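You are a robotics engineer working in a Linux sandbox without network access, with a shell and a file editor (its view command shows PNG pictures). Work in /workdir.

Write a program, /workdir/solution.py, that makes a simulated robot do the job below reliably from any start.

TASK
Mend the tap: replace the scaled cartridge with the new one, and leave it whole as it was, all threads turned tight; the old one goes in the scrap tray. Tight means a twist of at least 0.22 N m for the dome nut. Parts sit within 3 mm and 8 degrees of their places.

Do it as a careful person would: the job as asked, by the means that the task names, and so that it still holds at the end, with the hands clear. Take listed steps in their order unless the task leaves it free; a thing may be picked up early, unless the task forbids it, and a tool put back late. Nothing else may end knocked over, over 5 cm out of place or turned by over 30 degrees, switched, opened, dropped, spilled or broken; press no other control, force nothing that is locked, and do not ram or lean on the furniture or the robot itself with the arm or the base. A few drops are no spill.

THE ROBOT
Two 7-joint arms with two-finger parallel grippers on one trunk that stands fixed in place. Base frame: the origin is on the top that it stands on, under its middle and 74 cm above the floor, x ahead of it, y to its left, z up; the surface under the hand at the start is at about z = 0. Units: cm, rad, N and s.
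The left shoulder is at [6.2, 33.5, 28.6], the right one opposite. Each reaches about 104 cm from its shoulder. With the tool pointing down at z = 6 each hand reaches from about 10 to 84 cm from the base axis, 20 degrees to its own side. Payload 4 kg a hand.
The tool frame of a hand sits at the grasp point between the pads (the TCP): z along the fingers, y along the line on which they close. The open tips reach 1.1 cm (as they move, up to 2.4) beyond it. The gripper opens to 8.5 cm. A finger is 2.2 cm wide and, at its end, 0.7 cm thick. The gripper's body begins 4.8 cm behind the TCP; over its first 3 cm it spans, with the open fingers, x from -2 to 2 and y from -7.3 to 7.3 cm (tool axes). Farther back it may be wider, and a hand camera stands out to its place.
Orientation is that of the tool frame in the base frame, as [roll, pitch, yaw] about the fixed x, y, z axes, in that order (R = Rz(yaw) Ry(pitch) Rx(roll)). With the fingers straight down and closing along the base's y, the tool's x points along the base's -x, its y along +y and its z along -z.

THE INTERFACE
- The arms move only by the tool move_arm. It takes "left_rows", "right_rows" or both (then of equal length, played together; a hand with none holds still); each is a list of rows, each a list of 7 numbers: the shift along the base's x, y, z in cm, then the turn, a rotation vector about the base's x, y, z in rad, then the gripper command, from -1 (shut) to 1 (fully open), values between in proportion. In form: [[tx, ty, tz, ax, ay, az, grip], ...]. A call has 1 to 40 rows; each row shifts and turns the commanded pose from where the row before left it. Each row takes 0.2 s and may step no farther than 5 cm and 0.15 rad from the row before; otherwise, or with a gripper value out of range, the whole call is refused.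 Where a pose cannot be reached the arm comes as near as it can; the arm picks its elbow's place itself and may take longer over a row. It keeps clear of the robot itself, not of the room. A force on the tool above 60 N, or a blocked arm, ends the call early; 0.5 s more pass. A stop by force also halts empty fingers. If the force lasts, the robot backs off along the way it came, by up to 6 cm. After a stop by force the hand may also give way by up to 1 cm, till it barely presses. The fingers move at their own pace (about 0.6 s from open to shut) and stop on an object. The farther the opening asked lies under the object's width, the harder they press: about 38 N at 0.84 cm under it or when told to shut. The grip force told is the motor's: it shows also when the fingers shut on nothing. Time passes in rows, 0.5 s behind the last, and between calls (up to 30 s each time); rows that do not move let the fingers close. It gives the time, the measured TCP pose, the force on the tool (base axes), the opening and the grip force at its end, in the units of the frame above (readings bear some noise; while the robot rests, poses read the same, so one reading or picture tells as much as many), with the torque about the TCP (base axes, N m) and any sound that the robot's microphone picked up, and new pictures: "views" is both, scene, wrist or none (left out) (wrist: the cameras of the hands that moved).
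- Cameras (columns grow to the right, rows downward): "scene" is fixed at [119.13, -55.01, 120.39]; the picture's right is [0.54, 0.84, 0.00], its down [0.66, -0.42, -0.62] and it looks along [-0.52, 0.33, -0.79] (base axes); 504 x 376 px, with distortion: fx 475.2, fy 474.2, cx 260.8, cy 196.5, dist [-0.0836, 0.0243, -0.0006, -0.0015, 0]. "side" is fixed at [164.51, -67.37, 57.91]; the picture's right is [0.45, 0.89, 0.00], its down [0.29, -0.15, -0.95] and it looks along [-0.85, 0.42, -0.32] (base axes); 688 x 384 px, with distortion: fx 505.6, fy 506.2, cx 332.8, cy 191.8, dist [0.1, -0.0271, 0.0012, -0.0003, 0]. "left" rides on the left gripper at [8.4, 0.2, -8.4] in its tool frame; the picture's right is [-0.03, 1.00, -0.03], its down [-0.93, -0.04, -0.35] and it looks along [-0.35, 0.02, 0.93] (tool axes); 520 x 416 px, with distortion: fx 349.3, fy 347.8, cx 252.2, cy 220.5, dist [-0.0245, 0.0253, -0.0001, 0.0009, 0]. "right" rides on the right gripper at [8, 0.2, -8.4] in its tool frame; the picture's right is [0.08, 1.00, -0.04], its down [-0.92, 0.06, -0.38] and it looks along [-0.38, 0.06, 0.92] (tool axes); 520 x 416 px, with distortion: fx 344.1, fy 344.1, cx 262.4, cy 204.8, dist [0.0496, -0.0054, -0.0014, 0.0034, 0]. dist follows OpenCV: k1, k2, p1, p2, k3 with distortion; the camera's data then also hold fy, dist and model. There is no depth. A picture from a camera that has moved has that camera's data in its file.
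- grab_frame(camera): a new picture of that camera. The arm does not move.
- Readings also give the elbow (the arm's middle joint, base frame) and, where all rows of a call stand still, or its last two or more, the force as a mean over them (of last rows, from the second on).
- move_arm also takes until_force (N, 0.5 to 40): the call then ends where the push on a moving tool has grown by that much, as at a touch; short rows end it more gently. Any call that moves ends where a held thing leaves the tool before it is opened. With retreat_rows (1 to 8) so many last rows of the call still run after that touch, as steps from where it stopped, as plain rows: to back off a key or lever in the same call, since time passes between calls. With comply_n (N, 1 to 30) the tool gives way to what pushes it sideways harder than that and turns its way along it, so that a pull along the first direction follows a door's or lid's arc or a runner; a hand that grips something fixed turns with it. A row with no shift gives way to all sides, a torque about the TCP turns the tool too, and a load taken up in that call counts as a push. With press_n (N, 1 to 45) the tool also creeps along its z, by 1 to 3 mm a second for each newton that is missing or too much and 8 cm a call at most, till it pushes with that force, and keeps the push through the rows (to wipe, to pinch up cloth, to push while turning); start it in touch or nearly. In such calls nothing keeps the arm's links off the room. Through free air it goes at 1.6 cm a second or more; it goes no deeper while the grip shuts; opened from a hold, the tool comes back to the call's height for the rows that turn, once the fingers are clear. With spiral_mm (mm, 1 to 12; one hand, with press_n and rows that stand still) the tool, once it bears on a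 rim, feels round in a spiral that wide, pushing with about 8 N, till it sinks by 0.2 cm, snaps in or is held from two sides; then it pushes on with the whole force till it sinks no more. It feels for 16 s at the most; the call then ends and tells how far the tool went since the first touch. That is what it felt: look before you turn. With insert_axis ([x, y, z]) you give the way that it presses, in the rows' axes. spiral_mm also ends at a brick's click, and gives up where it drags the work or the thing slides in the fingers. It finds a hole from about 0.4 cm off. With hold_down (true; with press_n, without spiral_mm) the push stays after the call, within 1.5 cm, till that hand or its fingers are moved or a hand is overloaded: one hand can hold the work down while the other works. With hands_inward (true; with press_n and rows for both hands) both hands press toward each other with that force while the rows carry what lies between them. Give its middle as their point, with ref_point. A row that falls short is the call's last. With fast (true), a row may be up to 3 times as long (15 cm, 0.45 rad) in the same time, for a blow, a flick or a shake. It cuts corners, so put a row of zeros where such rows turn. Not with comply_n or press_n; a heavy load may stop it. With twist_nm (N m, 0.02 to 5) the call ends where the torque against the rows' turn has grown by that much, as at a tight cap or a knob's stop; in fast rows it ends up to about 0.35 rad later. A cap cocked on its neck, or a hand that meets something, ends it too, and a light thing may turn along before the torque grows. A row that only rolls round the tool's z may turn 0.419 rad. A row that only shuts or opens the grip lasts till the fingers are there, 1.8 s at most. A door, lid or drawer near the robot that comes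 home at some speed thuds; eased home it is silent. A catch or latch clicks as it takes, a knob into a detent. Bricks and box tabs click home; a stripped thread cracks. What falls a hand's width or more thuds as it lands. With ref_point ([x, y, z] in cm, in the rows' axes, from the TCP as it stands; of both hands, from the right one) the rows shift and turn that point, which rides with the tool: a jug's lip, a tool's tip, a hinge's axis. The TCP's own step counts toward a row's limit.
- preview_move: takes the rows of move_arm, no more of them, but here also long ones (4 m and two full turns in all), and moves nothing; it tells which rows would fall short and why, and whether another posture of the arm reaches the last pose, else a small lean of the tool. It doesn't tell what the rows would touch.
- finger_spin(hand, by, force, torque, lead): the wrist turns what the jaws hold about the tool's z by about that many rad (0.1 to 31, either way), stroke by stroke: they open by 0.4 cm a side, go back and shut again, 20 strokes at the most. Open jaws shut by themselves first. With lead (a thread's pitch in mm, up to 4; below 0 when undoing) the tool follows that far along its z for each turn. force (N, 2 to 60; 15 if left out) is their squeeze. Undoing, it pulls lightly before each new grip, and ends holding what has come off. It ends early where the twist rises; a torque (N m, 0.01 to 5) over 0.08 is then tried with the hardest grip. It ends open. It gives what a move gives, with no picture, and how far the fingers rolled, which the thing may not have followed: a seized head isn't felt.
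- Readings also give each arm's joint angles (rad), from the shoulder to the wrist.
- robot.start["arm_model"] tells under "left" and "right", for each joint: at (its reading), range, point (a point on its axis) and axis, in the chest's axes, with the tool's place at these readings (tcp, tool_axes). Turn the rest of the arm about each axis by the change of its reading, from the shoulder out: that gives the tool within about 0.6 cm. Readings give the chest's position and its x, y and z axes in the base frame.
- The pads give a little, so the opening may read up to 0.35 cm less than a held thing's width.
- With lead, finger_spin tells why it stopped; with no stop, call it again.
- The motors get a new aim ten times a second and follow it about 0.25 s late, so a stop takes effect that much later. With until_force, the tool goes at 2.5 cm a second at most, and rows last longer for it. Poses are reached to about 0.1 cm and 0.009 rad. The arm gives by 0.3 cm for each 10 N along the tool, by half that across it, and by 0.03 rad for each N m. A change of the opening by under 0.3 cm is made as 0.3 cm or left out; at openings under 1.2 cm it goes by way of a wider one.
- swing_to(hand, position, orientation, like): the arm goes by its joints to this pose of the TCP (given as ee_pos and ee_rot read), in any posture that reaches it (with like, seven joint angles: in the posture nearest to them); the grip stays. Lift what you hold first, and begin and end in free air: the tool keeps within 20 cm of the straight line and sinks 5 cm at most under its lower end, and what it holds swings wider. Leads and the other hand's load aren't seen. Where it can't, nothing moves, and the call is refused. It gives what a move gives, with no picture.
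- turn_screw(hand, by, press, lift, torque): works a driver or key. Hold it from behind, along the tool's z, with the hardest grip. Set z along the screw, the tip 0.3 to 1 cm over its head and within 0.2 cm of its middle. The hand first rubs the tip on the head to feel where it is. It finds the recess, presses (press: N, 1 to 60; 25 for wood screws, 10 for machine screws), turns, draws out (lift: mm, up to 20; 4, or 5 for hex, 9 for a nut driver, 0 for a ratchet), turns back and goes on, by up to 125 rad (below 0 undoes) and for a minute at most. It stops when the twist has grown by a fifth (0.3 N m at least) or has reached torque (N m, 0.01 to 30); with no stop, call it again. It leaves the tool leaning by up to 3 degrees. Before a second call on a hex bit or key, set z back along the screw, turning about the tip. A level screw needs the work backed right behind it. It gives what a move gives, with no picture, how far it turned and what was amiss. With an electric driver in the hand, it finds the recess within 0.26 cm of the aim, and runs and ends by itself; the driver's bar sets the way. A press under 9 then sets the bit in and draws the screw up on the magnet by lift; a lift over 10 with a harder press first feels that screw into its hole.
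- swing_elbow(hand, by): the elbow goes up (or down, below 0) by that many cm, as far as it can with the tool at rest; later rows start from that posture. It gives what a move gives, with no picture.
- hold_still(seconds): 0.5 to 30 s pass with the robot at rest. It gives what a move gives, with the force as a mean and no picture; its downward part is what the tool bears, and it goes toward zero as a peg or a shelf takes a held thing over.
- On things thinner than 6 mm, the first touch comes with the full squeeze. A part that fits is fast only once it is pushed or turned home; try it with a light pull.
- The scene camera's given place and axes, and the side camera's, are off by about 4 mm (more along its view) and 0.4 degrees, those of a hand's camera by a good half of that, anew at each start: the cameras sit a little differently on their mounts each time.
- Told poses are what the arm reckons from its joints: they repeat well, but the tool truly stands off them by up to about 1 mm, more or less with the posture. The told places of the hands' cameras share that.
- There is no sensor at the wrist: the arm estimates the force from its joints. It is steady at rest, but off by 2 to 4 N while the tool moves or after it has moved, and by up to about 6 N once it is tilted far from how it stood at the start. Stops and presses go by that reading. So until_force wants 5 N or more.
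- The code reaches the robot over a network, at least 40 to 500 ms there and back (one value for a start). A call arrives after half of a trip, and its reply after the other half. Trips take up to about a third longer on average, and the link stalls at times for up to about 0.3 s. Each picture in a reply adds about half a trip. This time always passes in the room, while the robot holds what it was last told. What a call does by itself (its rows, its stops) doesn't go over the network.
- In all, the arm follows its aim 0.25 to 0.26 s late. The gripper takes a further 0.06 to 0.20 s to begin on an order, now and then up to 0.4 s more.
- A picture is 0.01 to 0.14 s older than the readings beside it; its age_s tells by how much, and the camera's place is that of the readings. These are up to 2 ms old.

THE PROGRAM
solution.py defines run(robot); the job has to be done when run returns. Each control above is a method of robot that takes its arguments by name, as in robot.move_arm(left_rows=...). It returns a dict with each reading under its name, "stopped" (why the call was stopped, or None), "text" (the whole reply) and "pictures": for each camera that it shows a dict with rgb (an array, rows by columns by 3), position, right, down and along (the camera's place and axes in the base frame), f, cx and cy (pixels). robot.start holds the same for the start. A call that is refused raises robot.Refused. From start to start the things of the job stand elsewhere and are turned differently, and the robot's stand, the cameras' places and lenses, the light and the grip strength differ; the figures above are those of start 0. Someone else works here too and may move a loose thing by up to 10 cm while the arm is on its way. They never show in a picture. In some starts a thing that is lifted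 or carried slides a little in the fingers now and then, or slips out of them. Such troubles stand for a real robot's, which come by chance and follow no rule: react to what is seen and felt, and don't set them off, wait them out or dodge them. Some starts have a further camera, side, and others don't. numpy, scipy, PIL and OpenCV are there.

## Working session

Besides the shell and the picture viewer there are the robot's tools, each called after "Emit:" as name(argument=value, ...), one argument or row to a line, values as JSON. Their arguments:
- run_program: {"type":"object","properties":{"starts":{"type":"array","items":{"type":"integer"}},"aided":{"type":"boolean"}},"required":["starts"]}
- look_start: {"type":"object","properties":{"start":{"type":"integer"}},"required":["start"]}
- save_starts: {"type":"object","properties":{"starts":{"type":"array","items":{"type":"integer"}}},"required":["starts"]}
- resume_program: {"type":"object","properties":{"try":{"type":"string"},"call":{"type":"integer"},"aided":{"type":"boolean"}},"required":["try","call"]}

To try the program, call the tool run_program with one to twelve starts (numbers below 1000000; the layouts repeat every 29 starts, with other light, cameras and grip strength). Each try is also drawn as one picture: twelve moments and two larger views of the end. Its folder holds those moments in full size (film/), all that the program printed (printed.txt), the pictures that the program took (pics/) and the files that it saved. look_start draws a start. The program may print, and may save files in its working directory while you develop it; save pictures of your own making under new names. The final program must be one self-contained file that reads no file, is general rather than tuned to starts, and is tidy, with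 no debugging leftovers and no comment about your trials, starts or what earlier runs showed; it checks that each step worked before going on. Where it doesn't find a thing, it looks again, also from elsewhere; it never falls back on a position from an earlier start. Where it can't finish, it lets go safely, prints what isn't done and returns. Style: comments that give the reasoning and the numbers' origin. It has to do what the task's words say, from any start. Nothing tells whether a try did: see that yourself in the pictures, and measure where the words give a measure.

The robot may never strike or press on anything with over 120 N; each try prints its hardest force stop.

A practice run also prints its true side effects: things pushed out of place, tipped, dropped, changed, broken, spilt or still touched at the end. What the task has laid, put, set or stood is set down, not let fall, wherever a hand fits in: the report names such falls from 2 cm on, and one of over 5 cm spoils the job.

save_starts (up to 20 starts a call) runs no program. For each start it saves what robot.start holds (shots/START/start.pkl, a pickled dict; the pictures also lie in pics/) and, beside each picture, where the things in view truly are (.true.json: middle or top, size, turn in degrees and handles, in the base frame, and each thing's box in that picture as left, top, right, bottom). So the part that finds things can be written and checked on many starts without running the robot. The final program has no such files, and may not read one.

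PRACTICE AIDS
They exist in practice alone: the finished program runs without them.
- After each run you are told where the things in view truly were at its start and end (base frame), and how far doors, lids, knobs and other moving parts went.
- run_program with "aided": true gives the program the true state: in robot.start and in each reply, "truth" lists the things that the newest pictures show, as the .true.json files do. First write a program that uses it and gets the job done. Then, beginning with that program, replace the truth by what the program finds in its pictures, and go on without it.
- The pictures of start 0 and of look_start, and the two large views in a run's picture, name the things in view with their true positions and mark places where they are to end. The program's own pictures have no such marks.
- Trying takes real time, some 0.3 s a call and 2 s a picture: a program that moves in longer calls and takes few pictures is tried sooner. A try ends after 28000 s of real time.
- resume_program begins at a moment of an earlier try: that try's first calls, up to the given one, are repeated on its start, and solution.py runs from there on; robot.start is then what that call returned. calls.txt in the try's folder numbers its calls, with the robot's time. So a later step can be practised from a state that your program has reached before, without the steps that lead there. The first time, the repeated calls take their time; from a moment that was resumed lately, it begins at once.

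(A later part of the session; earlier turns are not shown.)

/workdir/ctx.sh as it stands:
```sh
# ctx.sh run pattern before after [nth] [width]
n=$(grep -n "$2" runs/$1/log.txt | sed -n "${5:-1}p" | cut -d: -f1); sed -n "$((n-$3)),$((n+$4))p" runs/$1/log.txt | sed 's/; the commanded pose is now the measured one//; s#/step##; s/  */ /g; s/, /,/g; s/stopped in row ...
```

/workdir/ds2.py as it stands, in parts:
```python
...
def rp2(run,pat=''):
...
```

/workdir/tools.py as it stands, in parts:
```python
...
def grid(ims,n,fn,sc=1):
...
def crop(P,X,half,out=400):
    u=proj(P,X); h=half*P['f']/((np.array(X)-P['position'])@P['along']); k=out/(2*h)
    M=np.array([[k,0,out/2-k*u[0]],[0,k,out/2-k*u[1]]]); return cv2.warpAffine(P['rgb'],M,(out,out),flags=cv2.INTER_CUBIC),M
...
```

Emit:
run_program(
  starts=[0,1,3,4,6,7,8,10,11,19,22,24],
  aided=true,
)

```text
start 0: the program ran to its end; ended at 1180 s after 472 calls; force stops 0; side effects: mixer lever is still touched; picture: runs/032_start0/film.png
truly, at the start (base frame, cm): mixer tap body middle [59.0, -16.0, 5.4], turned 19.0 degrees; new cartridge middle [39.5, -16.4, 3.2], turned -15.0 degrees; dome nut middle [57.3, -16.6, 11.0], turned -52.0 degrees; tap lever middle [59.9, -15.7, 14.0], turned 19.0 degrees; scrap tray top [81.8, -3.4, 0.4], turned 16.0 degrees; mixer tap leaflet middle [45.0, 24.6, 13.3], turned 5.0 degrees
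truly, at the end (base frame, cm): mixer tap body middle [58.8, -16.3, 5.4], turned 18.0 degrees; new cartridge middle [39.5, -16.4, 3.2], turned -15.0 degrees; dome nut middle [57.0, -16.8, 11.0], turned -52.0 degrees; tap lever middle [44.3, -2.5, 18.4], turned 38.0 degrees; scaled cartridge middle [57.2, -16.8, 11.1], turned 18.0 degrees; scrap tray top [81.8, -3.4, 0.4], turned 16.0 degrees; mixer tap leaflet middle [45.0, 24.6, 13.3], turned 5.0 degrees; scrap tray middle [81.8, -3.4, 1.1], turned 16.0 degrees
lever 84 3.0 ([-13.6, -5.0, 1.0], -96, 0) OK 167 
lever 157 3.0 ([12.7, 10.6, 1.0], 69, 180) OK 843 
calls 472 pics 85 cpu 298

start 1: the program ran to its end; ended at 2429 s after 1082 calls; force stops 0; side effects: none; picture: runs/032_start1/film.png
truly, at the start (base frame, cm): mixer tap body middle [27.7, 2.6, 5.1], turned 71.0 degrees; new cartridge middle [13.0, -14.5, 2.7], turned 90.0 degrees; dome nut middle [27.1, 0.7, 11.1], turned -84.0 degrees; tap lever middle [28.0, 3.6, 14.4], turned 71.0 degrees; scaled cartridge middle [27.1, 0.9, 11.3], turned 71.0 degrees; scrap tray top [22.5, 36.4, -0.3], turned 52.0 degrees; scrap tray middle [22.5, 36.4, 0.3], turned 52.0 degrees
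truly, at the end (base frame, cm): mixer tap body middle [27.7, 2.7, 5.1], turned 72.0 degrees; new cartridge middle [17.9, -26.0, 1.0], turned 75.0 degrees; dome nut middle [11.9, -11.6, 1.6], turned 105.0 degrees; tap lever middle [21.6, -19.3, 0.5], turned -179.0 degrees; scaled cartridge middle [27.1, 0.9, 11.3], turned 72.0 degrees; scrap tray top [22.5, 36.4, -0.3], turned 52.0 degrees
dome nut 176 12.0 ([7.2, 25.5, 1.4], -102, 180) OK 396 
dome nut 354 3.0 ([-16.5, 10.5, 2.2], 33, 127) LOST 333 ['417:the dome nut is out of reach', '449:the dome nut is out of reach', '507:the dome nut is out of reach']
new cartridge 524 12.0 ([-11.2, 7.8, 1.8], -3, 90) LOST 1292 ['1006:the new cartridge is not to be got hold of', '1052:l; the commanded pose is now the measured one', '1082:the left arm fell short: out of reach']
calls 1082 pics 188 cpu 185

start 3: the program ran to its end; ended at 1453 s after 576 calls; force stops 0; side effects: mixer lever on the floor; mixer cartridge is still touched; picture: runs/032_start3/film.png
truly, at the start (base frame, cm): mixer tap body middle [47.6, 24.6, 4.9], turned -177.0 degrees; new cartridge middle [72.2, 21.9, 2.6], turned 148.0 degrees; dome nut middle [49.5, 24.7, 10.6], turned -58.0 degrees; tap lever middle [46.6, 24.6, 13.7], turned -177.0 degrees; scrap tray top [23.8, 20.6, -0.2], turned 175.0 degrees; mixer tap leaflet middle [53.4, -14.1, 12.6], turned -175.0 degrees; scrap tray middle [23.8, 20.6, 0.5], turned 175.0 degrees
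truly, at the end (base frame, cm): mixer tap body middle [47.6, 24.6, 4.9], turned -177.0 degrees; new cartridge middle [64.6, 34.9, 17.3], turned 28.0 degrees; dome nut middle [49.5, 24.7, 10.5], turned -66.0 degrees; tap lever middle [-1.9, 117.6, -73.4], turned -110.0 degrees; scrap tray top [23.8, 20.6, -0.2], turned 175.0 degrees; baby muslin middle [19.3, -71.3, 13.4], its own corners [[31.9, -56.3, 13.4], [4.2, -58.7, 13.5], [7.2, -85.9, 13.4], [33.9, -83.9, 13.5]], 100% lying open; ironing board middle [16.3, -71.6, -30.8], turned -175.0 degrees
lever 84 1.5 ([47.0, -95.2, -72.8], 67, 0) LOST 614 ['284:the lever is not to be seen']
new cartridge 317 16.0 ([5.0, 11.6, 1.6], 82, 90) OK 598 ['389:l; the commanded pose is now the measured one', '451:the way to the new cartridge is not free']
calls 576 pics 119 cpu 355

start 4: the program ran to its end; ended at 1280 s after 584 calls; force stops 0; side effects: mixer cartridge is still touched; picture: runs/032_start4/film.png
truly, at the start (base frame, cm): mixer tap body middle [56.3, 14.3, 5.2], turned 169.0 degrees; new cartridge middle [76.4, -1.7, 3.0], turned -175.0 degrees; dome nut middle [58.1, 14.0, 10.8], turned -123.0 degrees; tap lever middle [55.3, 14.5, 13.9], turned 169.0 degrees; scaled cartridge middle [58.0, 14.0, 11.0], turned 169.0 degrees; scrap tray top [28.6, 7.4, 0.2], turned 133.0 degrees; mixer tap leaflet middle [42.9, -30.9, 13.0], turned 174.0 degrees; scrap tray middle [28.6, 7.4, 1.0], turned 133.0 degrees
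truly, at the end (base frame, cm): mixer tap body middle [56.3, 14.3, 5.2], turned 169.0 degrees; new cartridge middle [31.4, 21.1, 17.5], turned 120.0 degrees; dome nut middle [53.1, -8.5, 1.2], turned 56.0 degrees; tap lever middle [45.1, -3.6, 1.0], turned -147.0 degrees; scaled cartridge middle [58.0, 14.0, 11.0], turned 169.0 degrees; scrap tray top [28.6, 7.4, 0.2], turned 133.0 degrees; scrap tray middle [28.6, 7.4, 1.0], turned 133.0 degrees; baby muslin middle [-5.3, -73.5, 13.8], its own corners [[11.7, -63.7, 13.8], [-15.2, -56.5, 13.9], [-21.6, -83.2, 13.8], [4.3, -90.3, 13.9]], 100% lying open
dome nut 172 5.0 ([2.1, 10.8, 1.5], 70, 0) OK 526 ['221:l; the commanded pose is now the measured one']
dome nut 411 5.0 ([-0.6, 23.6, 1.5], 55, 0) OK 103 
real slip
dome nut 459 1.5 ([-12.0, 25.5, 1.5], -69, 0) OK 126 
calls 584 pics 96 cpu 86

start 6: the program ran to its end; ended at 1269 s after 503 calls; force stops 0; side effects: mixer lever on the floor; mixer cartridge is still touched; picture: runs/032_start6/film.png
truly, at the start (base frame, cm): mixer tap body middle [52.2, 30.0, 5.4], turned 174.0 degrees; new cartridge middle [70.5, 13.7, 3.2], turned -171.0 degrees; dome nut middle [54.1, 29.8, 11.0], turned 116.0 degrees; tap lever middle [51.3, 30.1, 14.1], turned 174.0 degrees; scrap tray top [22.1, 18.1, 0.4], turned 158.0 degrees; mixer tap leaflet middle [51.4, -19.6, 13.3], turned -179.0 degrees; scrap tray middle [22.1, 18.1, 1.1], turned 158.0 degrees
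truly, at the end (base frame, cm): mixer tap body middle [52.2, 30.0, 5.4], turned 174.0 degrees; new cartridge middle [70.5, 13.7, 17.5], turned -171.0 degrees; dome nut middle [54.1, 29.8, 11.0], turned 116.0 degrees; tap lever middle [-29.5, 119.3, -72.8], turned -154.0 degrees; scaled cartridge middle [54.0, 29.8, 11.2], turned 174.0 degrees; scrap tray top [22.1, 18.1, 0.4], turned 158.0 degrees; baby muslin middle [11.4, -73.3, 14.0], its own corners [[25.3, -59.5, 14.0], [-2.6, -59.3, 14.1], [-2.0, -86.7, 14.0], [24.8, -87.1, 14.1]], 100% lying open; ironing board middle [8.4, -73.3, -30.1], turned 180.0 degrees; mixer tap leaflet middle [51.4, -19.6, 13.3], turned -179.0 degrees
lever 85 1.5 ([13.2, 17.6, 1.2], 71, 0) OK 123 
lever 143 3.0 ([-4.3, 23.7, 1.2], -93, 180) OK 409 
lever 305 12.0 ([92.9, -79.9, -72.8], 32, 0) LOST 485 ['469:the lever is not to be seen']
calls 503 pics 102 cpu 407

start 7: the program ran to its end; ended at 778 s after 340 calls; force stops 0; side effects: none; picture: runs/032_start7/film.png
truly, at the start (base frame, cm): mixer tap body middle [38.9, 38.8, 4.9], turned -151.0 degrees; new cartridge middle [65.6, 34.0, 2.6], turned -142.0 degrees; dome nut middle [40.6, 39.7, 10.8], turned 175.0 degrees; tap lever middle [38.0, 38.3, 13.9], turned -151.0 degrees; scrap tray top [17.1, 20.6, -0.3], turned -169.0 degrees; mixer tap leaflet middle [48.7, -7.5, 12.6], turned -149.0 degrees; scrap tray middle [17.1, 20.6, 0.4], turned -169.0 degrees
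truly, at the end (base frame, cm): mixer tap body middle [38.8, 38.8, 4.9], turned -150.0 degrees; new cartridge middle [70.1, 33.4, 0.9], turned 16.0 degrees; dome nut middle [40.5, 39.8, 10.8], turned 175.0 degrees; tap lever middle [47.8, 35.1, 0.8], turned -155.0 degrees; scaled cartridge middle [40.5, 39.7, 10.9], turned -151.0 degrees; scrap tray top [17.1, 20.6, -0.3], turned -169.0 degrees; baby muslin middle [29.5, -67.8, 13.3], its own corners [[39.5, -50.9, 13.3], [12.5, -57.7, 13.4], [19.8, -84.1, 13.3], [45.9, -77.8, 13.4]], 100% lying open; ironing board middle [26.6, -68.5, -30.8], turned -166.0 degrees; scrap tray middle [17.1, 20.6, 0.4], turned -169.0 degrees
lever 85 12.0 ([-4.1, 7.5, 1.4], -4, 90) LOST 552 ['156:the fingers meet something beside the lever', '198:the fingers meet something beside the lever', '298:the fingers meet something beside the lever']
CRASH nd(part)
    ~~~~~~~~~^^^^^^
  File "solution.py", line 1039, in find
    was, fits = part.pose.origin, []
                ^^^^^^^^^^^^^^^^
AttributeError: 'NoneType' object has no attribute 'origin'

calls 340 pics 65 cpu 220

start 8: the program ran to its end; ended at 1506 s after 705 calls; force stops 0; side effects: mixer cartridge is still touched; picture: runs/032_start8/film.png
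truly, at the start (base frame, cm): mixer tap body middle [52.1, 26.9, 5.4], turned 177.0 degrees; new cartridge middle [69.7, 18.0, 3.1], turned 142.0 degrees; dome nut middle [54.0, 26.8, 11.1], turned 177.0 degrees; tap lever middle [51.1, 26.9, 14.5], turned 177.0 degrees; scrap tray top [23.7, 10.0, 0.1], turned 147.0 degrees; scrap tray middle [23.7, 10.0, 0.8], turned 147.0 degrees; mixer tap leaflet middle [58.3, -19.1, 13.0], turned 170.0 degrees
truly, at the end (base frame, cm): mixer tap body middle [52.1, 26.9, 5.4], turned 178.0 degrees; new cartridge middle [21.6, -8.4, 18.2], turned -29.0 degrees; dome nut middle [51.6, 1.7, 1.2], turned 63.0 degrees; tap lever middle [44.2, 10.4, 1.0], turned 155.0 degrees; scaled cartridge middle [53.9, 26.8, 11.4], turned 178.0 degrees; scrap tray top [23.5, 10.1, 0.1], turned 147.0 degrees; scrap tray middle [23.5, 10.1, 0.9], turned 147.0 degrees; baby muslin middle [11.2, -73.1, 13.7], its own corners [[25.0, -59.2, 13.7], [-2.8, -59.3, 13.9], [-2.1, -86.7, 13.7], [24.8, -86.8, 13.9]], 100% lying open; ironing board middle [8.2, -73.1, -30.4], turned -180.0 degrees; mixer tap leaflet middle [58.3, -19.1, 13.0], turned 170.0 degrees
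dome nut 175 16.0 ([7.9, 28.4, 1.4], -103, 0) OK 86 
dome nut 225 5.0 ([-14.1, 13.6, 1.4], -54, 0) OK 100 
dome nut 279 5.0 ([16.5, 16.3, 1.4], -128, 180) OK 382 
new cartridge 481 8.0 ([-11.1, -11.3, 1.6], 149, 90) OK 494 
calls 705 pics 119 cpu 115

start 10: the program ran to its end; ended at 994 s after 451 calls; force stops 0; side effects: none; picture: runs/032_start10/film.png
truly, at the start (base frame, cm): mixer tap body middle [30.6, -4.1, 4.4], turned 60.0 degrees; new cartridge middle [18.3, -24.0, 2.2], turned 100.0 degrees; dome nut middle [29.6, -5.8, 9.9], turned 60.0 degrees; tap lever middle [31.1, -3.3, 13.0], turned 60.0 degrees; scrap tray top [18.8, 25.0, -0.6], turned 100.0 degrees; scrap tray middle [18.8, 25.0, 0.2], turned 100.0 degrees
truly, at the end (base frame, cm): mixer tap body middle [30.5, -4.0, 4.4], turned 60.0 degrees; new cartridge middle [16.3, -23.5, 0.6], turned -78.0 degrees; dome nut middle [29.6, -5.6, 9.9], turned 60.0 degrees; tap lever middle [34.7, 9.5, 0.2], turned 12.0 degrees; scaled cartridge middle [29.7, -5.5, 10.2], turned 60.0 degrees; scrap tray top [18.8, 25.0, -0.6], turned 100.0 degrees; scrap tray middle [18.8, 25.0, 0.2], turned 100.0 degrees
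lever 79 1.5 ([-14.4, 14.3, 1.0], 144, 180) LOST 811 ['378:the fingers meet something beside the lever', '396:the fingers meet something beside the lever', '415:the fingers meet something beside the lever']
CRASH nd(part)
    ~~~~~~~~~^^^^^^
  File "solution.py", line 1039, in find
    was, fits = part.pose.origin, []
                ^^^^^^^^^^^^^^^^
AttributeError: 'NoneType' object has no attribute 'origin'

calls 451 pics 85 cpu 278

start 11: the program ran to its end; ended at 1072 s after 496 calls; force stops 0; side effects: mixer nut was dropped, not set down; picture: runs/032_start11/film.png
truly, at the start (base frame, cm): mixer tap body middle [48.3, 21.9, 5.2], turned -173.0 degrees; new cartridge middle [71.6, 17.3, 3.0], turned 146.0 degrees; dome nut middle [50.2, 22.1, 10.9], turned 143.0 degrees; tap lever middle [47.3, 21.8, 14.0], turned -173.0 degrees; scrap tray top [23.2, 10.9, 0.1], turned 180.0 degrees; mixer tap leaflet middle [49.7, -17.1, 13.0], turned -170.0 degrees
truly, at the end (base frame, cm): mixer tap body middle [48.3, 21.9, 5.2], turned -173.0 degrees; new cartridge middle [33.1, 14.3, 1.5], turned -97.0 degrees; dome nut middle [60.2, 7.0, 1.1], turned 115.0 degrees; tap lever middle [65.0, 36.6, 0.9], turned 175.0 degrees; scaled cartridge middle [50.0, 22.1, 11.1], turned -173.0 degrees; scrap tray top [23.0, 10.9, 0.1], turned -180.0 degrees; baby muslin middle [13.5, -72.0, 13.7], its own corners [[27.0, -57.7, 13.7], [-0.8, -58.4, 13.8], [0.6, -85.8, 13.7], [27.4, -85.4, 13.8]], 100% lying open; scrap tray middle [23.0, 10.9, 0.9], turned -180.0 degrees; ironing board middle [10.6, -72.1, -30.4], turned -178.0 degrees; mixer tap leaflet middle [49.7, -17.1, 13.0], turned -170.0 degrees
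dome nut 176 12.0 ([-9.4, 8.6, 1.4], -166, 0) OK 119 
dome nut 239 12.0 ([-3.4, -9.0, 1.4], -131, 0) OK 135 
dome nut 308 16.0 None OK 347 
CRASH nd(part)
    ~~~~~~~~~^^^^^^
  File "solution.py", line 1039, in find
    was, fits = part.pose.origin, []
                ^^^^^^^^^^^^^^^^
AttributeError: 'NoneType' object has no attribute 'origin'

calls 496 pics 87 cpu 63

start 19: the program ran to its end; ended at 1214 s after 611 calls; force stops 0; side effects: mixer nut is still touched; picture: runs/032_start19/film.png
truly, at the start (base frame, cm): mixer tap body middle [30.6, 33.6, 4.6], turned -148.0 degrees; new cartridge middle [58.9, 29.9, 2.4], turned 175.0 degrees; dome nut middle [32.2, 34.5, 10.0], turned -148.0 degrees; tap lever middle [29.8, 33.1, 13.1], turned -148.0 degrees; scrap tray top [13.1, 19.6, -0.3], turned -162.0 degrees; mixer tap leaflet middle [54.5, -8.2, 12.5], turned 180.0 degrees
truly, at the end (base frame, cm): mixer tap body middle [30.6, 33.6, 4.6], turned -148.0 degrees; new cartridge middle [58.9, 29.9, 2.4], turned 175.0 degrees; dome nut middle [47.1, 22.1, 17.7], turned 2.0 degrees; tap lever middle [47.0, 39.1, 0.4], turned -172.0 degrees; scaled cartridge middle [32.1, 34.5, 10.3], turned -148.0 degrees; scrap tray top [13.1, 19.6, -0.3], turned -162.0 degrees; baby muslin middle [22.1, -71.1, 13.3], its own corners [[32.4, -54.4, 13.2], [5.3, -60.7, 13.4], [12.1, -87.2, 13.2], [38.3, -81.4, 13.4]], 100% lying open; mixer tap leaflet middle [54.5, -8.2, 12.5], turned 180.0 degrees; ironing board middle [19.2, -71.8, -30.9], turned -167.0 degrees; scrap tray middle [13.1, 19.6, 0.4], turned -162.0 degrees
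dome nut 185 1.5 ([5.3, 4.9, 4.1], 158, 180) OK 468 ['300:l; the commanded pose is now the measured one', '370:l; the commanded pose is now the measured one']
dome nut 421 8.0 ([6.0, 11.7, 1.1], -47, 180) OK 386 
calls 611 pics 99 cpu 96

start 22: the program ran to its end; ended at 1184 s after 503 calls; force stops 0; side effects: mixer lever is still touched; picture: runs/032_start22/film.png
truly, at the start (base frame, cm): mixer tap body middle [38.3, 36.2, 5.1], turned -160.0 degrees; new cartridge middle [66.4, 28.5, 2.8], turned 172.0 degrees; dome nut middle [40.2, 36.9, 10.9], turned -160.0 degrees; tap lever middle [37.4, 35.8, 14.3], turned -160.0 degrees; scrap tray top [18.1, 15.3, -0.2], turned -177.0 degrees; mixer tap leaflet middle [56.9, -8.9, 12.6], turned -151.0 degrees; scrap tray middle [18.1, 15.3, 0.5], turned -177.0 degrees
truly, at the end (base frame, cm): mixer tap body middle [38.3, 36.2, 5.1], turned -160.0 degrees; new cartridge middle [66.4, 28.5, 2.8], turned 172.0 degrees; dome nut middle [40.2, 36.9, 10.9], turned -160.0 degrees; tap lever middle [57.7, 20.2, 19.2], turned -33.0 degrees; scaled cartridge middle [40.0, 36.8, 11.2], turned -160.0 degrees; scrap tray top [18.1, 15.3, -0.2], turned -177.0 degrees; baby muslin middle [26.4, -70.7, 13.4], its own corners [[37.1, -54.2, 13.4], [9.8, -60.0, 13.5], [16.1, -86.6, 13.4], [42.4, -81.3, 13.5]], 100% lying open; mixer tap leaflet middle [56.9, -8.9, 12.6], turned -151.0 degrees; ironing board middle [23.5, -71.3, -30.8], turned -168.0 degrees; scrap tray middle [18.1, 15.3, 0.5], turned -177.0 degrees
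lever 84 1.5 ([16.6, 11.8, 1.2], 108, 180) OK 502 
lever 287 12.0 ([-2.1, 14.1, 1.2], 106, 180) OK 519 
calls 503 pics 92 cpu 342

start 24: the program ran to its end; ended at 1690 s after 717 calls; force stops 0; side effects: mixer nut on the floor; mixer cartridge is still touched; picture: runs/032_start24/film.png
truly, at the start (base frame, cm): mixer tap body middle [24.2, 8.0, 4.9], turned 86.0 degrees; new cartridge middle [9.3, -12.3, 2.6], turned 62.0 degrees; dome nut middle [24.1, 6.0, 10.7], turned 163.0 degrees; tap lever middle [24.3, 9.0, 14.0], turned 86.0 degrees; scrap tray top [22.7, 34.2, -0.4], turned 100.0 degrees; scrap tray middle [22.7, 34.2, 0.4], turned 100.0 degrees
truly, at the end (base frame, cm): mixer tap body middle [24.2, 8.0, 4.9], turned 86.0 degrees; new cartridge middle [9.4, -12.3, 17.8], turned 62.0 degrees; dome nut middle [-71.9, 68.8, -72.5], turned 140.0 degrees; tap lever middle [21.1, -14.0, 0.4], turned -179.0 degrees; scaled cartridge middle [24.1, 6.2, 11.0], turned 86.0 degrees; scrap tray top [22.7, 34.2, -0.4], turned 100.0 degrees; mixer tap leaflet middle [-20.8, 9.1, 12.5], turned 91.0 degrees
dome nut 178 3.0 ([49.7, 108.1, -71.8], 136, 121) LOST 1254 ['323:the left arm fell short: out of reach', '509:the left arm fell short: out of reach', '698:the left arm fell short: out of reach']
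calls 717 pics 137 cpu 130
```

```bash
cd /workdir; for s in 7 10 11; do echo == $s; grep -v "^ \|^Trace\|^Attr\|^$" runs/032_start$s/log.txt | tail -9 | sed 's#/step##; s/  */ /g; s/, /,/g' | cut -c1-150; done; for s in 7 10; do echo == $s; grep -n "## \(search\|retrieve\|TROUBLE\|DROP\|setdown\|parking\)" runs/032_start$s/log.txt | sed 's/np.float64//g; s/array//g; s/  */ /g; s/, /,/g' | cut -c1-130; done
```

```text
== 7
334 770.4 over_tap/travel/swing l [38.81,38.64,20.48] roll 69.5 F [0.2,-1.6,0.6] T 0.08 w 0.0 g 64 [-0.2,0.2,0.0,2.0,-0.1,1.0,-0.9] 
335 771.5 over_tap/travel/swing l [40.55,39.65,19.88] roll 64.6 F [0.2,0.0,0.0] T 0.16 w 0.0 g 64 [-0.2,0.2,0.0,2.0,-0.0,0.9,-0.9] 
336 PIC 064_recover-over_tap-check_tap 
## tap 0.97 moved [0.02,0.0,0.0] err [0.08,-0.08,0.08] -0.4
337 772.6 gauge/jaws l [40.54,39.67,19.9] roll 64.7 F [0.4,0.0,0.3] T 0.17 w 0.0 g 63 
338 773.5 gauge/move l [40.54,39.67,19.9] roll 64.7 F [0.4,-0.2,0.3] T 0.17 w 0.0 g 63 
339 777.2 feel/move l [40.53,39.68,16.63] roll 64.7 F [0.4,0.6,2.2] T 0.26 w 0.0 g 64 {'until_force': 7} 
## gauge new cartridge 0.05
340 778.4 rise/move l [40.6,39.69,20.0] roll 64.7 F [-0.5,-0.6,0.5] T 0.05 w 0.0 g 64 
== 10
445 986.1 let_go/travel/swing r [22.0,-60.68,40.0] roll -59.9 F [1.2,0.0,0.6] T -0.15 w 0.0 g 70 [-0.8,0.0,0.2,1.6,-0.0,1.6,0.0] 
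446 987.4 over_tap/travel/swing l [29.59,-5.61,19.08] roll 41.5 F [1.2,-1.4,-1.0] T 0.14 w 0.0 g 68 [1.0,0.5,-0.0,1.7,0.0,1.0,-1.8] 
447 PIC 084_recover-over_tap-check_tap 
## tap 0.98 moved [-0.02,0.0,0.0] err [0.03,-0.03,0.16] -0.1
448 988.3 gauge/jaws l [29.6,-5.61,19.08] roll 41.6 F [1.1,-1.3,-1.0] T 0.14 w 0.0 g 68 
449 989.1 gauge/move l [29.6,-5.62,19.09] roll 41.6 F [1.0,-1.4,-1.1] T 0.14 w 0.0 g 68 
450 993.0 feel/move l [29.53,-5.6,15.71] roll 41.6 F [0.0,0.7,1.8] T 0.19 w 0.0 g 68 {'until_force': 7} 
## gauge new cartridge -0.01
451 994.1 rise/move l [29.54,-5.61,19.1] roll 41.6 F [1.2,-0.2,-1.0] T 0.05 w 0.0 g 68 
== 11
490 1061.5 let_go/travel/swing r [21.99,-60.74,40.02] roll -60.1 F [1.1,1.3,-0.6] T 0.11 w 0.0 g 35 [-0.9,0.0,0.2,1.6,-0.0,1.6,0.0] 
491 1063.4 over_tap/travel/swing l [50.17,22.12,20.02] roll 51.2 F [-0.5,0.2,0.7] T -0.09 w 0.0 g 32 [0.3,0.4,0.0,1.6,-0.0,1.1,-1.1] 
492 PIC 086_recover-over_tap-check_tap 
## tap 0.78 moved [-0.03,0.05,0.0] err [-0.02,0.01,-0.03] 0.0
493 1065.1 gauge/jaws l [50.17,22.12,20.0] roll 51.2 F [-0.5,0.2,0.7] T -0.13 w 0.0 g 32 
494 1066.1 gauge/move l [50.17,22.12,20.0] roll 51.2 F [-0.5,0.2,0.7] T -0.12 w 0.0 g 32 
495 1070.2 feel/move l [50.18,22.13,16.7] roll 51.2 F [-0.6,0.3,1.1] T -0.12 w 0.0 g 34 {'until_force': 7} 
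## gauge new cartridge 0.01
496 1071.7 rise/move l [50.15,22.13,20.02] roll 51.2 F [-0.8,-0.2,0.1] T -0.3 w 0.0 g 32 
== 7
98:## DROP lever ([-4.1,7.5,1.4],-4,90)
134:## search ((0.39),([51. ,35.2,1. ]),-154,90) MISS 0.2 true [47.8,35.1,0.8] y-155.0 t90
163:## search ((0.39),([51. ,35.2,1. ]),-154,91) MISS 0.3 true [47.8,35.1,0.8] y-155.0 t90
164:## retrieve lever clear 0.18 lean 33.0 spin 48.0 out [0.0,-0.0,0.0]
174:## TROUBLE the fingers meet something beside the lever
211:## search ((0.35),([51. ,35.2,1. ]),-154,90) MISS 0.2 true [47.8,35.1,0.8] y-155.0 t90
212:## retrieve lever clear -0.01 lean 18.0 spin 48.0 out [0.0,-0.0,0.0]
221:## TROUBLE the fingers meet something beside the lever
260:## search ((0.23),([43.5,32.1,0.9]),30,92) MISS 2.4 true [47.8,35.1,0.8] y-155.0 t90
291:## search ((0.28),([47.1,39.5,1.1]),-146,93) MISS 3.1 true [47.8,35.1,0.8] y-155.0 t90
319:## search ((0.31),([51. ,35.2,0.8]),-154,89) MISS 0.3 true [47.8,35.1,0.8] y-155.0 t90
320:## retrieve lever clear -0.39 lean 0.0 spin 48.0 out [0.0,-0.0,0.0]
330:## TROUBLE the fingers meet something beside the lever
366:## DROP new cartridge ([-22.6,20.1,1.5],166,90)
== 10
92:## DROP lever ([-14.4,14.3,1.0],144,180)
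130:## search ((0.4),([12.7,-9.7,1.1]),-157,178) MISS 0.1 true [10.0,-10.9,0.2] y-156.0 t180
158:## search ((0.23),([24.1,-8.3,0.8]),-29,91) MISS 16.0 true [10.0,-10.9,0.2] y-156.0 t180
186:## search ((0.38),([12.7,-9.7,1.1]),-157,177) MISS 0.1 true [10.0,-10.9,0.2] y-156.0 t180
187:## retrieve lever clear 1.5 lean 18.0 spin 0.0 out [-0.0,-0.0,0.0]
198:## parking lever [37.14,16.9,-0.84] 1.57 [10.140000343322754]
207:## setdown [-0.02,0.04,-0.46]
235:## search ((0.15),([14. ,32.9,0. ]),8,94) MISS 26.6 true [39.6,18.5,0.2] y33.0 t180
266:## search ((0.35),([37.2,17. ,1.1]),32,177) MISS 0.1 true [39.6,18.5,0.2] y33.0 t180
267:## retrieve lever clear 5.38 lean 33.0 spin 90.0 out [0.0,0.0,0.0]
279:## parking lever [39.64,14.4,-0.84] -1.57 [7.230000019073486]
285:## setdown [0.01,-0.05,-0.08]
317:## search ((0.41),([40.2,14.5,0.8]),-28,88) MISS 0.2 true [42.0,12.0,0.4] y-29.0 t90
318:## retrieve lever clear 4.6 lean 18.0 spin 48.0 out [0.0,0.0,0.0]
330:## parking lever [39.64,11.9,-0.84] 0.96 [6.730000019073486]
338:## setdown [-0.02,-0.02,-0.13]
369:## search ((0.51),([39.4,13.1,-1.1]),13,1) MISS 0.2 true [42.1,13.7,0.2] y13.0 t0
406:## search ((0.54),([32. ,9. ,-1.1]),12,2) MISS 0.2 true [34.7,9.5,0.2] y12.0 t0
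418:## TROUBLE the fingers meet something beside the lever
440:## TROUBLE the fingers meet something beside the lever
463:## TROUBLE the fingers meet something beside the lever
495:## DROP new cartridge ([-22.1,2.6,1.4],-138,90)
```

```bash
cd /workdir && sh ctx.sh 032_start10 TROUBLE 11 0 1 170; sh ctx.sh 032_start10 TROUBLE 8 0 2 170; for s in 1 3 4 19 24; do echo == $s; grep -B1 "## TROUBLE" runs/032_start$s/log.txt | grep -v "^--" | sed 's/; the commanded pose is now the measured one//; s#/step##; s/  */ /g; s/, /,/g; s/stopped in row/STOP/; s/([a-z]* hand): //' | cut -c1-210; done
```

```text
369 874.2 fetch/travel l [31.95,8.83,19.1] roll -8.4 F [0.4,0.2,-0.9] T 0.09 w 8.52 g 0 [1.7,0.5,1.3,2.0,-0.5,1.1,0.0] 
370 878.2 fetch/travel/swing l [30.52,11.12,19.7] roll -7.3 F [0.9,-0.4,-1.9] T 0.05 w 8.52 g 0 [0.7,0.3,-0.0,2.0,-0.0,1.0,-0.6] 
371 879.0 fetch/travel/swing l [30.74,10.71,19.67] roll -7.3 F [0.5,0.0,0.4] T 0.01 w 8.52 g 0 [0.7,0.3,-0.0,1.9,-0.0,1.0,-0.6] 
372 880.1 fetch/travel/swing l [32.02,9.07,19.11] roll -8.4 F [1.2,0.1,0.0] T 0.04 w 8.52 g 0 [0.7,0.3,-0.0,2.0,0.0,0.9,-0.6] 
373 881.2 open_for/jaws l [32.02,9.05,19.11] roll -8.4 F [-0.2,0.7,0.3] T 0.04 w 5.24 g 0 
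374 883.8 fetch/move l [32.01,9.07,5.46] roll -8.4 F [0.2,-0.1,0.2] T 0.08 w 5.24 g 0 
375 PIC 072_attempt-fetch-see_part 
## see lever 0 0.52 [31.99,8.92,-0.84] err [0.06,0.01,0.16] [0,0,0] 
376 885.2 take/move l [31.99,8.98,4.29] roll -7.9 F [0.3,-0.7,-0.2] T 0.03 w 5.24 g 0 
377 886.5 feel/move l [32.01,8.89,4.08] roll -8.0 F [0.0,-0.7,-0.8] T 0.09 w 5.24 g 0 {'until_force': 7} 
378 887.7 feel/move l [32.02,8.84,4.07] roll -7.9 F [1.7,0.1,1.5] T 0.11 w 5.24 g 0 {'until_force': 7} 
## TROUBLE the fingers meet something beside the lever
390 907.3 fetch/travel/swing l [32.03,8.93,19.06] roll -8.5 F [0.2,-0.1,-0.4] T 0.09 w 5.24 g 0 [0.8,0.3,0.0,2.0,-0.0,0.9,-0.6] 
391 908.0 open_for/jaws l [32.03,8.93,19.06] roll -8.5 F [0.4,-0.1,-0.5] T 0.09 w 5.24 g 0 
392 910.4 fetch/move l [32.01,8.93,5.67] roll -8.5 F [2.0,-0.2,0.6] T 0.08 w 5.24 g 0 
393 PIC 075_attempt-fetch-see_part 
## see lever 0 0.53 [31.99,8.94,-0.84] err [0.06,0.02,0.16] [0,0,0] 
394 911.8 take/move l [32.01,8.92,4.25] roll -7.5 F [0.6,-0.1,-0.2] T 0.03 w 5.24 g 0 
395 913.1 feel/move l [31.95,8.91,4.07] roll -7.6 F [0.0,-0.2,2.3] T 0.01 w 5.24 g 0 {'until_force': 7} 
396 914.4 feel/move l [31.96,8.9,4.06] roll -7.7 F [1.6,-1.3,0.9] T 0.0 w 5.24 g 0 {'until_force': 7} 
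## TROUBLE the fingers meet something beside the lever
== 1
## search (np.float64(0.31),array([ 12.5,-12.8,1.9]),-147,90) MISS 0.4 true [11.9,-11.6,1.6] y105.0 t127
## TROUBLE the dome nut is out of reach
## search (np.float64(0.31),array([ 12.5,-12.7,1.8]),-147,89) MISS 0.4 true [11.9,-11.6,1.6] y105.0 t127
## TROUBLE the dome nut is out of reach
## search (np.float64(0.32),array([ 12.3,-12.9,1.9]),-161,92) MISS 0.3 true [11.9,-11.6,1.6] y105.0 t127
## TROUBLE the dome nut is out of reach
## search (np.float64(0.52),array([ 24.5,-29.3,1. ]),-38,90) MISS 0.4 true [22.2,-31.9,1.1] y140.0 t90
## TROUBLE the new cartridge is not to be got hold of
1052 2366.0 set_down/move l [24.2,-29.69,16.5] roll 51.5 F [-0.9,-1.2,1.7] T -0.06 w 0.0 g 59 ['heard: thud','STOP 4 the held thing left the tool']
## TROUBLE the left arm fell short: STOP 4 the held thing left the tool
1082 2428.4 go_round/travel l [21.25,-27.16,20.94] roll -150.8 F [-1.3,0.0,1.8] T -0.05 w 8.51 g 0 [1.0,1.0,-0.9,0.9,0.7,1.5,1.0] ['left hand out of reach,approached as far as the arm can: row 15 (row 15: the a
## TROUBLE the left arm fell short: out of reach
== 3
## search (np.float64(0.23),array([ 9.1,36.8,1. ]),-90,90) MISS 112.4 true [-1.9,117.6,-73.4] y-110.0 t0
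## TROUBLE the lever is not to be seen
389 1018.6 park/travel/swing l [50.34,13.81,19.66] roll -11.4 F [-1.2,-1.1,0.5] T -0.26 w 0.0 g 21 [0.3,0.9,0.0,1.0,-0.2,1.8,-0.1] ['stopped the held thing left the tool']
## TROUBLE the left arm was stopped: stopped the held thing left the tool
451 1158.2 feel/move l [52.76,16.86,8.87] roll 54.3 F [-1.0,-1.1,0.9] T -0.13 w 4.72 g 0 {'until_force': 12} 
## TROUBLE the way to the new cartridge is not free
== 4
221 485.5 rise/move l [53.9,3.67,18.46] roll -110.2 F [-1.0,-1.1,-0.6] T -0.05 w 1.79 g 2 ['heard: thud','STOP 12 the held thing left the tool']
## TROUBLE the left arm fell short: STOP 12 the held thing left the tool
== 19
300 599.1 park/travel/swing l [46.7,12.15,18.86] roll -63.6 F [1.4,1.0,1.5] T 0.02 w 0.0 g 68 [0.3,0.5,-0.1,1.6,0.0,1.0,0.6] ['heard: thud','stopped the held thing left the tool']
## TROUBLE the left arm was stopped: stopped the held thing left the tool
370 737.0 rise/move l [43.72,16.56,9.19] roll 45.0 F [1.6,-1.4,1.8] T -0.28 w 2.59 g 2 ['STOP 7 the held thing left the tool']
## TROUBLE the left arm fell short: STOP 7 the held thing left the tool
== 24
323 755.8 travel/move l [17.2,-25.55,20.37] roll -78.9 F [-0.4,-1.7,-1.3] T 0.17 w 8.53 g 0 ['left hand out of reach,approached as far as the arm can: row 9 (row 9: the arm would meet the other arm; short by 0.
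## TROUBLE the left arm fell short: out of reach
509 1198.0 travel/move l [15.28,-24.58,20.49] roll -80.8 F [1.7,-1.6,1.2] T -0.21 w 8.53 g 0 ['left hand out of reach,approached as far as the arm can: row 10 (row 10: the arm would meet the other arm; short by
## TROUBLE the left arm fell short: out of reach
698 1651.7 travel/move l [17.28,-25.52,20.38] roll -78.8 F [-0.4,-2.8,-1.5] T -0.03 w 8.53 g 0 ['left hand out of reach,approached as far as the arm can: row 9 (row 9: the arm would meet the other arm; short by
## TROUBLE the left arm fell short: out of reach
```

```bash
cd /workdir && for s in 1 0; do echo == $s; grep -n "## \(search\|retrieve\|TROUBLE\|DROP\|setdown\)" runs/032_start$s/log.txt | sed 's/np.float64//g; s/array//g; s/  */ /g; s/, /,/g; s/ out .*//; s/## //; s/new cartridge/new/' | cut -c1-100; done
```

```text
== 1
100:setdown [0.03,-0.0,0.09]
216:DROP dome nut ([7.2,25.5,1.4],-102,180)
256:search ((0.39),([ 5.1,15.6,2.1]),1,176) MISS 0.2 true [5.2,15.6,0.8] y-30.0 t180
287:search ((0.38),([ 5.1,15.7,2.1]),0,176) MISS 0.2 true [5.2,15.6,0.8] y-30.0 t180
288:retrieve dome nut clear 1.31 lean 45.0 spin 90.0
308:setdown [0.01,0.01,-0.12]
342:search ((0.51),([37. ,16. ,1.9]),-29,90) MISS 0.1 true [36.3,14.6,2.0] y-29.0 t90
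343:retrieve dome nut clear 2.0 lean 18.0 spin 48.0
363:setdown [-0.03,-0.08,-0.08]
393:search ((0.43),([ -2.1,-18.3,-0.8]),2,3) MISS 0.1 true [-2.2,-18.3,0.8] y13.0 t0
411:DROP dome nut ([-16.5,10.5,2.2],33,127)
450:search ((0.36),([ 12.4,-12.8,1.9]),-152,89) MISS 0.4 true [11.9,-11.6,1.6] y105.0 t127
477:search ((0.31),([ 12.5,-12.8,1.9]),-147,90) MISS 0.4 true [11.9,-11.6,1.6] y105.0 t127
478:TROUBLE the dome nut is
513:search ((0.31),([ 12.5,-12.7,1.8]),-147,89) MISS 0.4 true [11.9,-11.6,1.6] y105.0 t127
514:TROUBLE the dome nut is
549:search ((0.29),([ 12.5,-12.7,1.8]),-145,90) MISS 0.4 true [11.9,-11.6,1.6] y105.0 t127
577:search ((0.32),([ 12.3,-12.9,1.9]),-161,92) MISS 0.3 true [11.9,-11.6,1.6] y105.0 t127
578:TROUBLE the dome nut is
600:DROP new ([-11.2,7.8,1.8],-3,90)
636:search ((0.44),([19.3,-8.9,1. ]),-111,90) MISS 0.4 true [16.1,-7.4,1.2] y69.0 t90
663:search ((0.44),([19.3,-8.9,1. ]),-111,90) MISS 0.4 true [16.1,-7.4,1.2] y69.0 t90
664:retrieve new clear 0.57 lean 18.0 spin 0.0
683:setdown [0.01,-0.05,-0.13]
712:search ((0.5),([ 24.2,-29. ,1. ]),-37,91) MISS 0.3 true [21.9,-31.7,1.1] y142.0 t90
713:retrieve new clear 5.87 lean 18.0 spin 0.0
730:setdown [-0.01,-0.08,-0.15]
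759:search ((0.51),([ 24.6,-29.3,1. ]),-37,90) MISS 0.3 true [22.3,-32.0,1.1] y141.0 t90
760:retrieve new clear 6.12 lean 18.0 spin 0.0
777:setdown [0.05,-0.07,-0.16]
806:search ((0.52),([ 24.5,-29.2,1. ]),-38,90) MISS 0.4 true [22.2,-31.8,1.1] y140.0 t90
807:retrieve new clear 5.98 lean 18.0 spin 0.0
824:setdown [-0.01,-0.06,-0.11]
853:search ((0.52),([ 24.4,-29.2,1. ]),-37,90) MISS 0.3 true [22.2,-31.9,1.1] y141.0 t90
854:retrieve new clear 6.02 lean 18.0 spin 0.0
871:setdown [0.0,-0.03,-0.22]
900:search ((0.53),([ 24.4,-29.2,1. ]),-37,90) MISS 0.4 true [22.2,-31.8,1.1] y141.0 t90
901:retrieve new clear 6.03 lean 18.0 spin 0.0
918:setdown [-0.0,-0.1,-0.1]
947:search ((0.53),([ 24.5,-29.3,1. ]),-38,90) MISS 0.4 true [22.3,-31.9,1.2] y141.0 t90
948:retrieve new clear 6.07 lean 18.0 spin 0.0
965:setdown [-0.01,-0.05,-0.1]
994:search ((0.51),([ 24.3,-29.1,1. ]),-37,91) MISS 0.3 true [22.1,-31.8,1.1] y142.0 t90
995:retrieve new clear 5.95 lean 18.0 spin 0.0
1012:setdown [-0.02,-0.05,-0.16]
1041:search ((0.51),([ 24.5,-29.2,1.1]),-38,91) MISS 0.3 true [22.2,-31.9,1.1] y140.0 t90
1042:retrieve new clear 5.99 lean 18.0 spin 0.0
1059:setdown [-0.01,-0.06,-0.13]
1088:search ((0.52),([ 24.5,-29.2,1. ]),-38,91) MISS 0.4 true [22.2,-31.9,1.1] y141.0 t90
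1089:retrieve new clear 6.0 lean 18.0 spin 0.0
1106:setdown [-0.01,-0.08,-0.17]
1135:search ((0.52),([ 24.5,-29.3,1. ]),-38,90) MISS 0.4 true [22.2,-31.9,1.1] y140.0 t90
1136:TROUBLE the new is not to be got hold of
1171:search ((0.52),([ 24.5,-29.3,1. ]),-38,90) MISS 0.4 true [22.2,-31.9,1.1] y140.0 t90
1172:retrieve new clear 6.05 lean 18.0 spin 0.0
1188:TROUBLE the left arm fell short: stopped in row 4 (left hand): the held thing left the tool; th
1221:TROUBLE the left arm fell short:
== 0
97:DROP lever ([-13.6,-5.0,1.0],-96,0)
134:search ((0.46),([ 45.3,-23. ,-0. ]),-77,2) MISS 0.1 true [46.0,-25.8,1.2] y-77.0 t0
160:setdown [-0.0,0.01,-0.01]
181:DROP lever ([12.7,10.6,1.0],69,180)
217:search ((0.43),([65.4,-5.5,2.1]),86,177) MISS 0.1 true [65.7,-2.7,1.2] y87.0 t180
243:search ((0.41),([65.4,-5.5,2.1]),86,177) MISS 0.1 true [65.7,-2.7,1.2] y87.0 t180
244:retrieve lever clear 1.9 lean 18.0 spin 0.0
262:setdown [-0.0,0.02,-0.46]
294:search ((0.47),([44.5,-1.7,2.2]),159,178) MISS 0.1 true [41.9,-0.7,1.2] y159.0 t180
295:retrieve lever clear 7.7 lean 0.0 spin 0.0
312:setdown [0.06,0.01,-0.38]
342:search ((0.43),([44.5,-1.8,2.2]),128,176) MISS 0.1 true [42.8,0.4,1.2] y129.0 t180
343:retrieve lever clear 7.85 lean 0.0 spin 0.0
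362:setdown [-0.02,0.06,-0.46]
392:search ((0.37),([44.5,-1.8,2.2]),87,176) MISS 0.1 true [44.6,1.0,1.2] y87.0 t180
393:retrieve lever clear 6.32 lean 45.0 spin 90.0
414:setdown [-0.02,0.01,0.01]
446:search ((0.36),([ 42.4,-26.8,1.8]),10,88) MISS 0.1 true [45.0,-25.1,1.5] y11.0 t90
447:retrieve lever clear 3.38 lean 18.0 spin 48.0
466:setdown [0.04,-0.02,-0.13]
498:search ((0.42),([44.6,5.2,0.1]),-4,1) MISS 0.1 true [47.5,4.9,1.2] y-3.0 t0
516:setdown [0.01,-0.01,0.0]
```

```bash
cd /workdir && grep -n "## \(search\|retrieve\|TROUBLE\|DROP\|setdown\|parking\|load\)\|thud" runs/032_start11/log.txt | sed 's/np.float64//g; s/array//g; s/  */ /g; s/, /,/g; s/ out .*//; s/## //; s/new cartridge/new/' | cut -c1-130 | tail -22; sh ctx.sh 032_start3 "not free" 14 0 1 150 | grep -v swing; sh ctx.sh 032_start7 "TROUBLE" 5 0 1 150
```

```text
290:DROP dome nut ([-3.4,-9.0,1.4],-131,0)
326:search ((0.55),([52.5,31.4,-0.4]),0,1) MISS 0.1 true [52.5,31.4,1.1] y56.0 t0
342:parking dome nut [60.19,7.11,-0.33] 0.0 [11.520000457763672]
347:load dome nut 0.49 0.63 seen [0.0,0.0,0.0] [0,0,0] true [-0.13,-0.04,-0.03] [0,0,-56] 0
350:setdown [0.07,-0.06,0.0]
366:307 640.5 jaws/step l [61.68,10.99,20.04] roll 1.6 F [1.0,-0.8,0.5] T -0.23 w 5.48 g 0 ['heard: thud']
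370:DROP dome nut None
402:search ((0.42),([61.4,10.6,2.3]),1,174) 
426:search ((0.44),([61.4,10.6,2.3]),0,176) 
427:retrieve dome nut clear 2.34 lean 45.0 spin 90.0
439:parking dome nut [62.69,9.59,-0.33] 0.96 [10.819999694824219]
447:setdown [0.08,-0.0,0.05]
473:search ((0.58),([62.7,9. ,2.1]),122,90) MISS 0.1 true [63.9,9.7,2.2] y122.0 t90
474:retrieve dome nut clear 5.15 lean 0.0 spin 48.0
485:parking dome nut [57.69,4.59,-0.33] 2.18 [10.550000190734863]
493:setdown [0.01,0.01,0.0]
520:search ((0.64),([58.5,4.7,-0.5]),0,2) MISS 0.2 true [58.6,4.6,1.1] y140.0 t0
532:parking dome nut [60.19,7.09,-0.33] 0.0 [11.529999732971191]
535:load dome nut 0.45 0.59 seen [0.0,0.0,0.0] [0,0,0] true [-0.04,-0.02,0.02] [-1,0,-140] 0
538:setdown [-0.01,-0.08,0.02]
567:485 1056.5 jaws/step l [48.84,22.72,20.0] roll 58.2 F [0.4,-1.0,0.8] T -0.15 w 2.84 g 0 ['heard: thud']
571:DROP new ([17.9,5.6,1.8],76,90)
440 PIC 095_find-search-see_astray 
441 1135.1 go_round/travel l [48.81,11.89,19.82] roll -145.6 F [0.5,0.0,-0.3] T -0.19 w 8.53 g 0 [-0.1,0.7,-1.1,1.5,0.7,1.2,1.5] 
445 PIC 096_find-search-see_astray 
## search (np.float64(0.47),array([48.8,11.9,0.9]),144,90) MISS 0.2 true [50.7,14.7,1.1] y144.0 t90
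## retrieve new cartridge clear 0.76 lean 33.0 spin 90.0 out [-0.0,-0.0,0.0]
446 1145.7 retrieve/travel l [48.79,11.93,19.88] roll 21.2 F [0.1,-0.5,0.6] T -0.28 w 8.53 g 0 [0.9,0.6,0.7,1.6,-0.4,1.1,-0.5] 
449 1151.5 retrieve/jaws l [52.99,17.73,19.86] roll 53.7 F [-0.4,-1.5,0.8] T -0.24 w 4.72 g 0 
450 1156.6 feel/move l [53.15,17.42,9.58] roll 54.0 F [0.6,-5.6,7.7] T -0.24 w 4.72 g 0 {'until_force': 12} 
451 1158.2 feel/move l [52.76,16.86,8.87] roll 54.3 F [-1.0,-1.1,0.9] T -0.13 w 4.72 g 0 {'until_force': 12} 
## TROUBLE the way to the new cartridge is not free
152 334.3 feel/move l [54.45,38.32,9.71] roll 26.2 F [1.7,0.4,2.2] T 0.11 w 3.74 g 0 {'until_force': 12} 
153 336.6 feel/move l [52.54,37.23,6.4] roll 26.1 F [0.9,0.8,3.1] T 0.15 w 3.74 g 0 {'until_force': 12} 
154 337.5 take/move l [52.54,37.28,6.41] roll 26.1 F [0.7,0.9,3.0] T 0.17 w 3.74 g 0 
155 340.5 feel/move l [51.44,36.76,4.58] roll 26.2 F [-0.2,0.1,4.4] T 0.11 w 3.74 g 0 {'until_force': 7} 
156 342.0 feel/move l [51.48,36.77,4.55] roll 26.2 F [1.2,1.5,3.9] T 0.2 w 3.74 g 0 {'until_force': 7} 
## TROUBLE the fingers meet something beside the lever
```

```bash
cd /workdir && cat > /tmp/v1.py <<'EOF'
import sys; sys.path.insert(0,'/workdir')
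from ds2 import *
ims=[]
for run,name,pat,sel in (('032_start7','tap lever','see_astray',slice(3,6)),('032_start10','tap lever','see_part',slice(-5,-2)),('032_start1','dome nut','see_astray',slice(33,36))):
    for d in list(rp2(run,pat))[sel]: ims.append(crop(d['P'],d['TT'][name]['centre'],9,300)[0])
grid(ims,3,'/workdir/v/a.png',1)
EOF
python /tmp/v1.py
```

```text
(no output)
```

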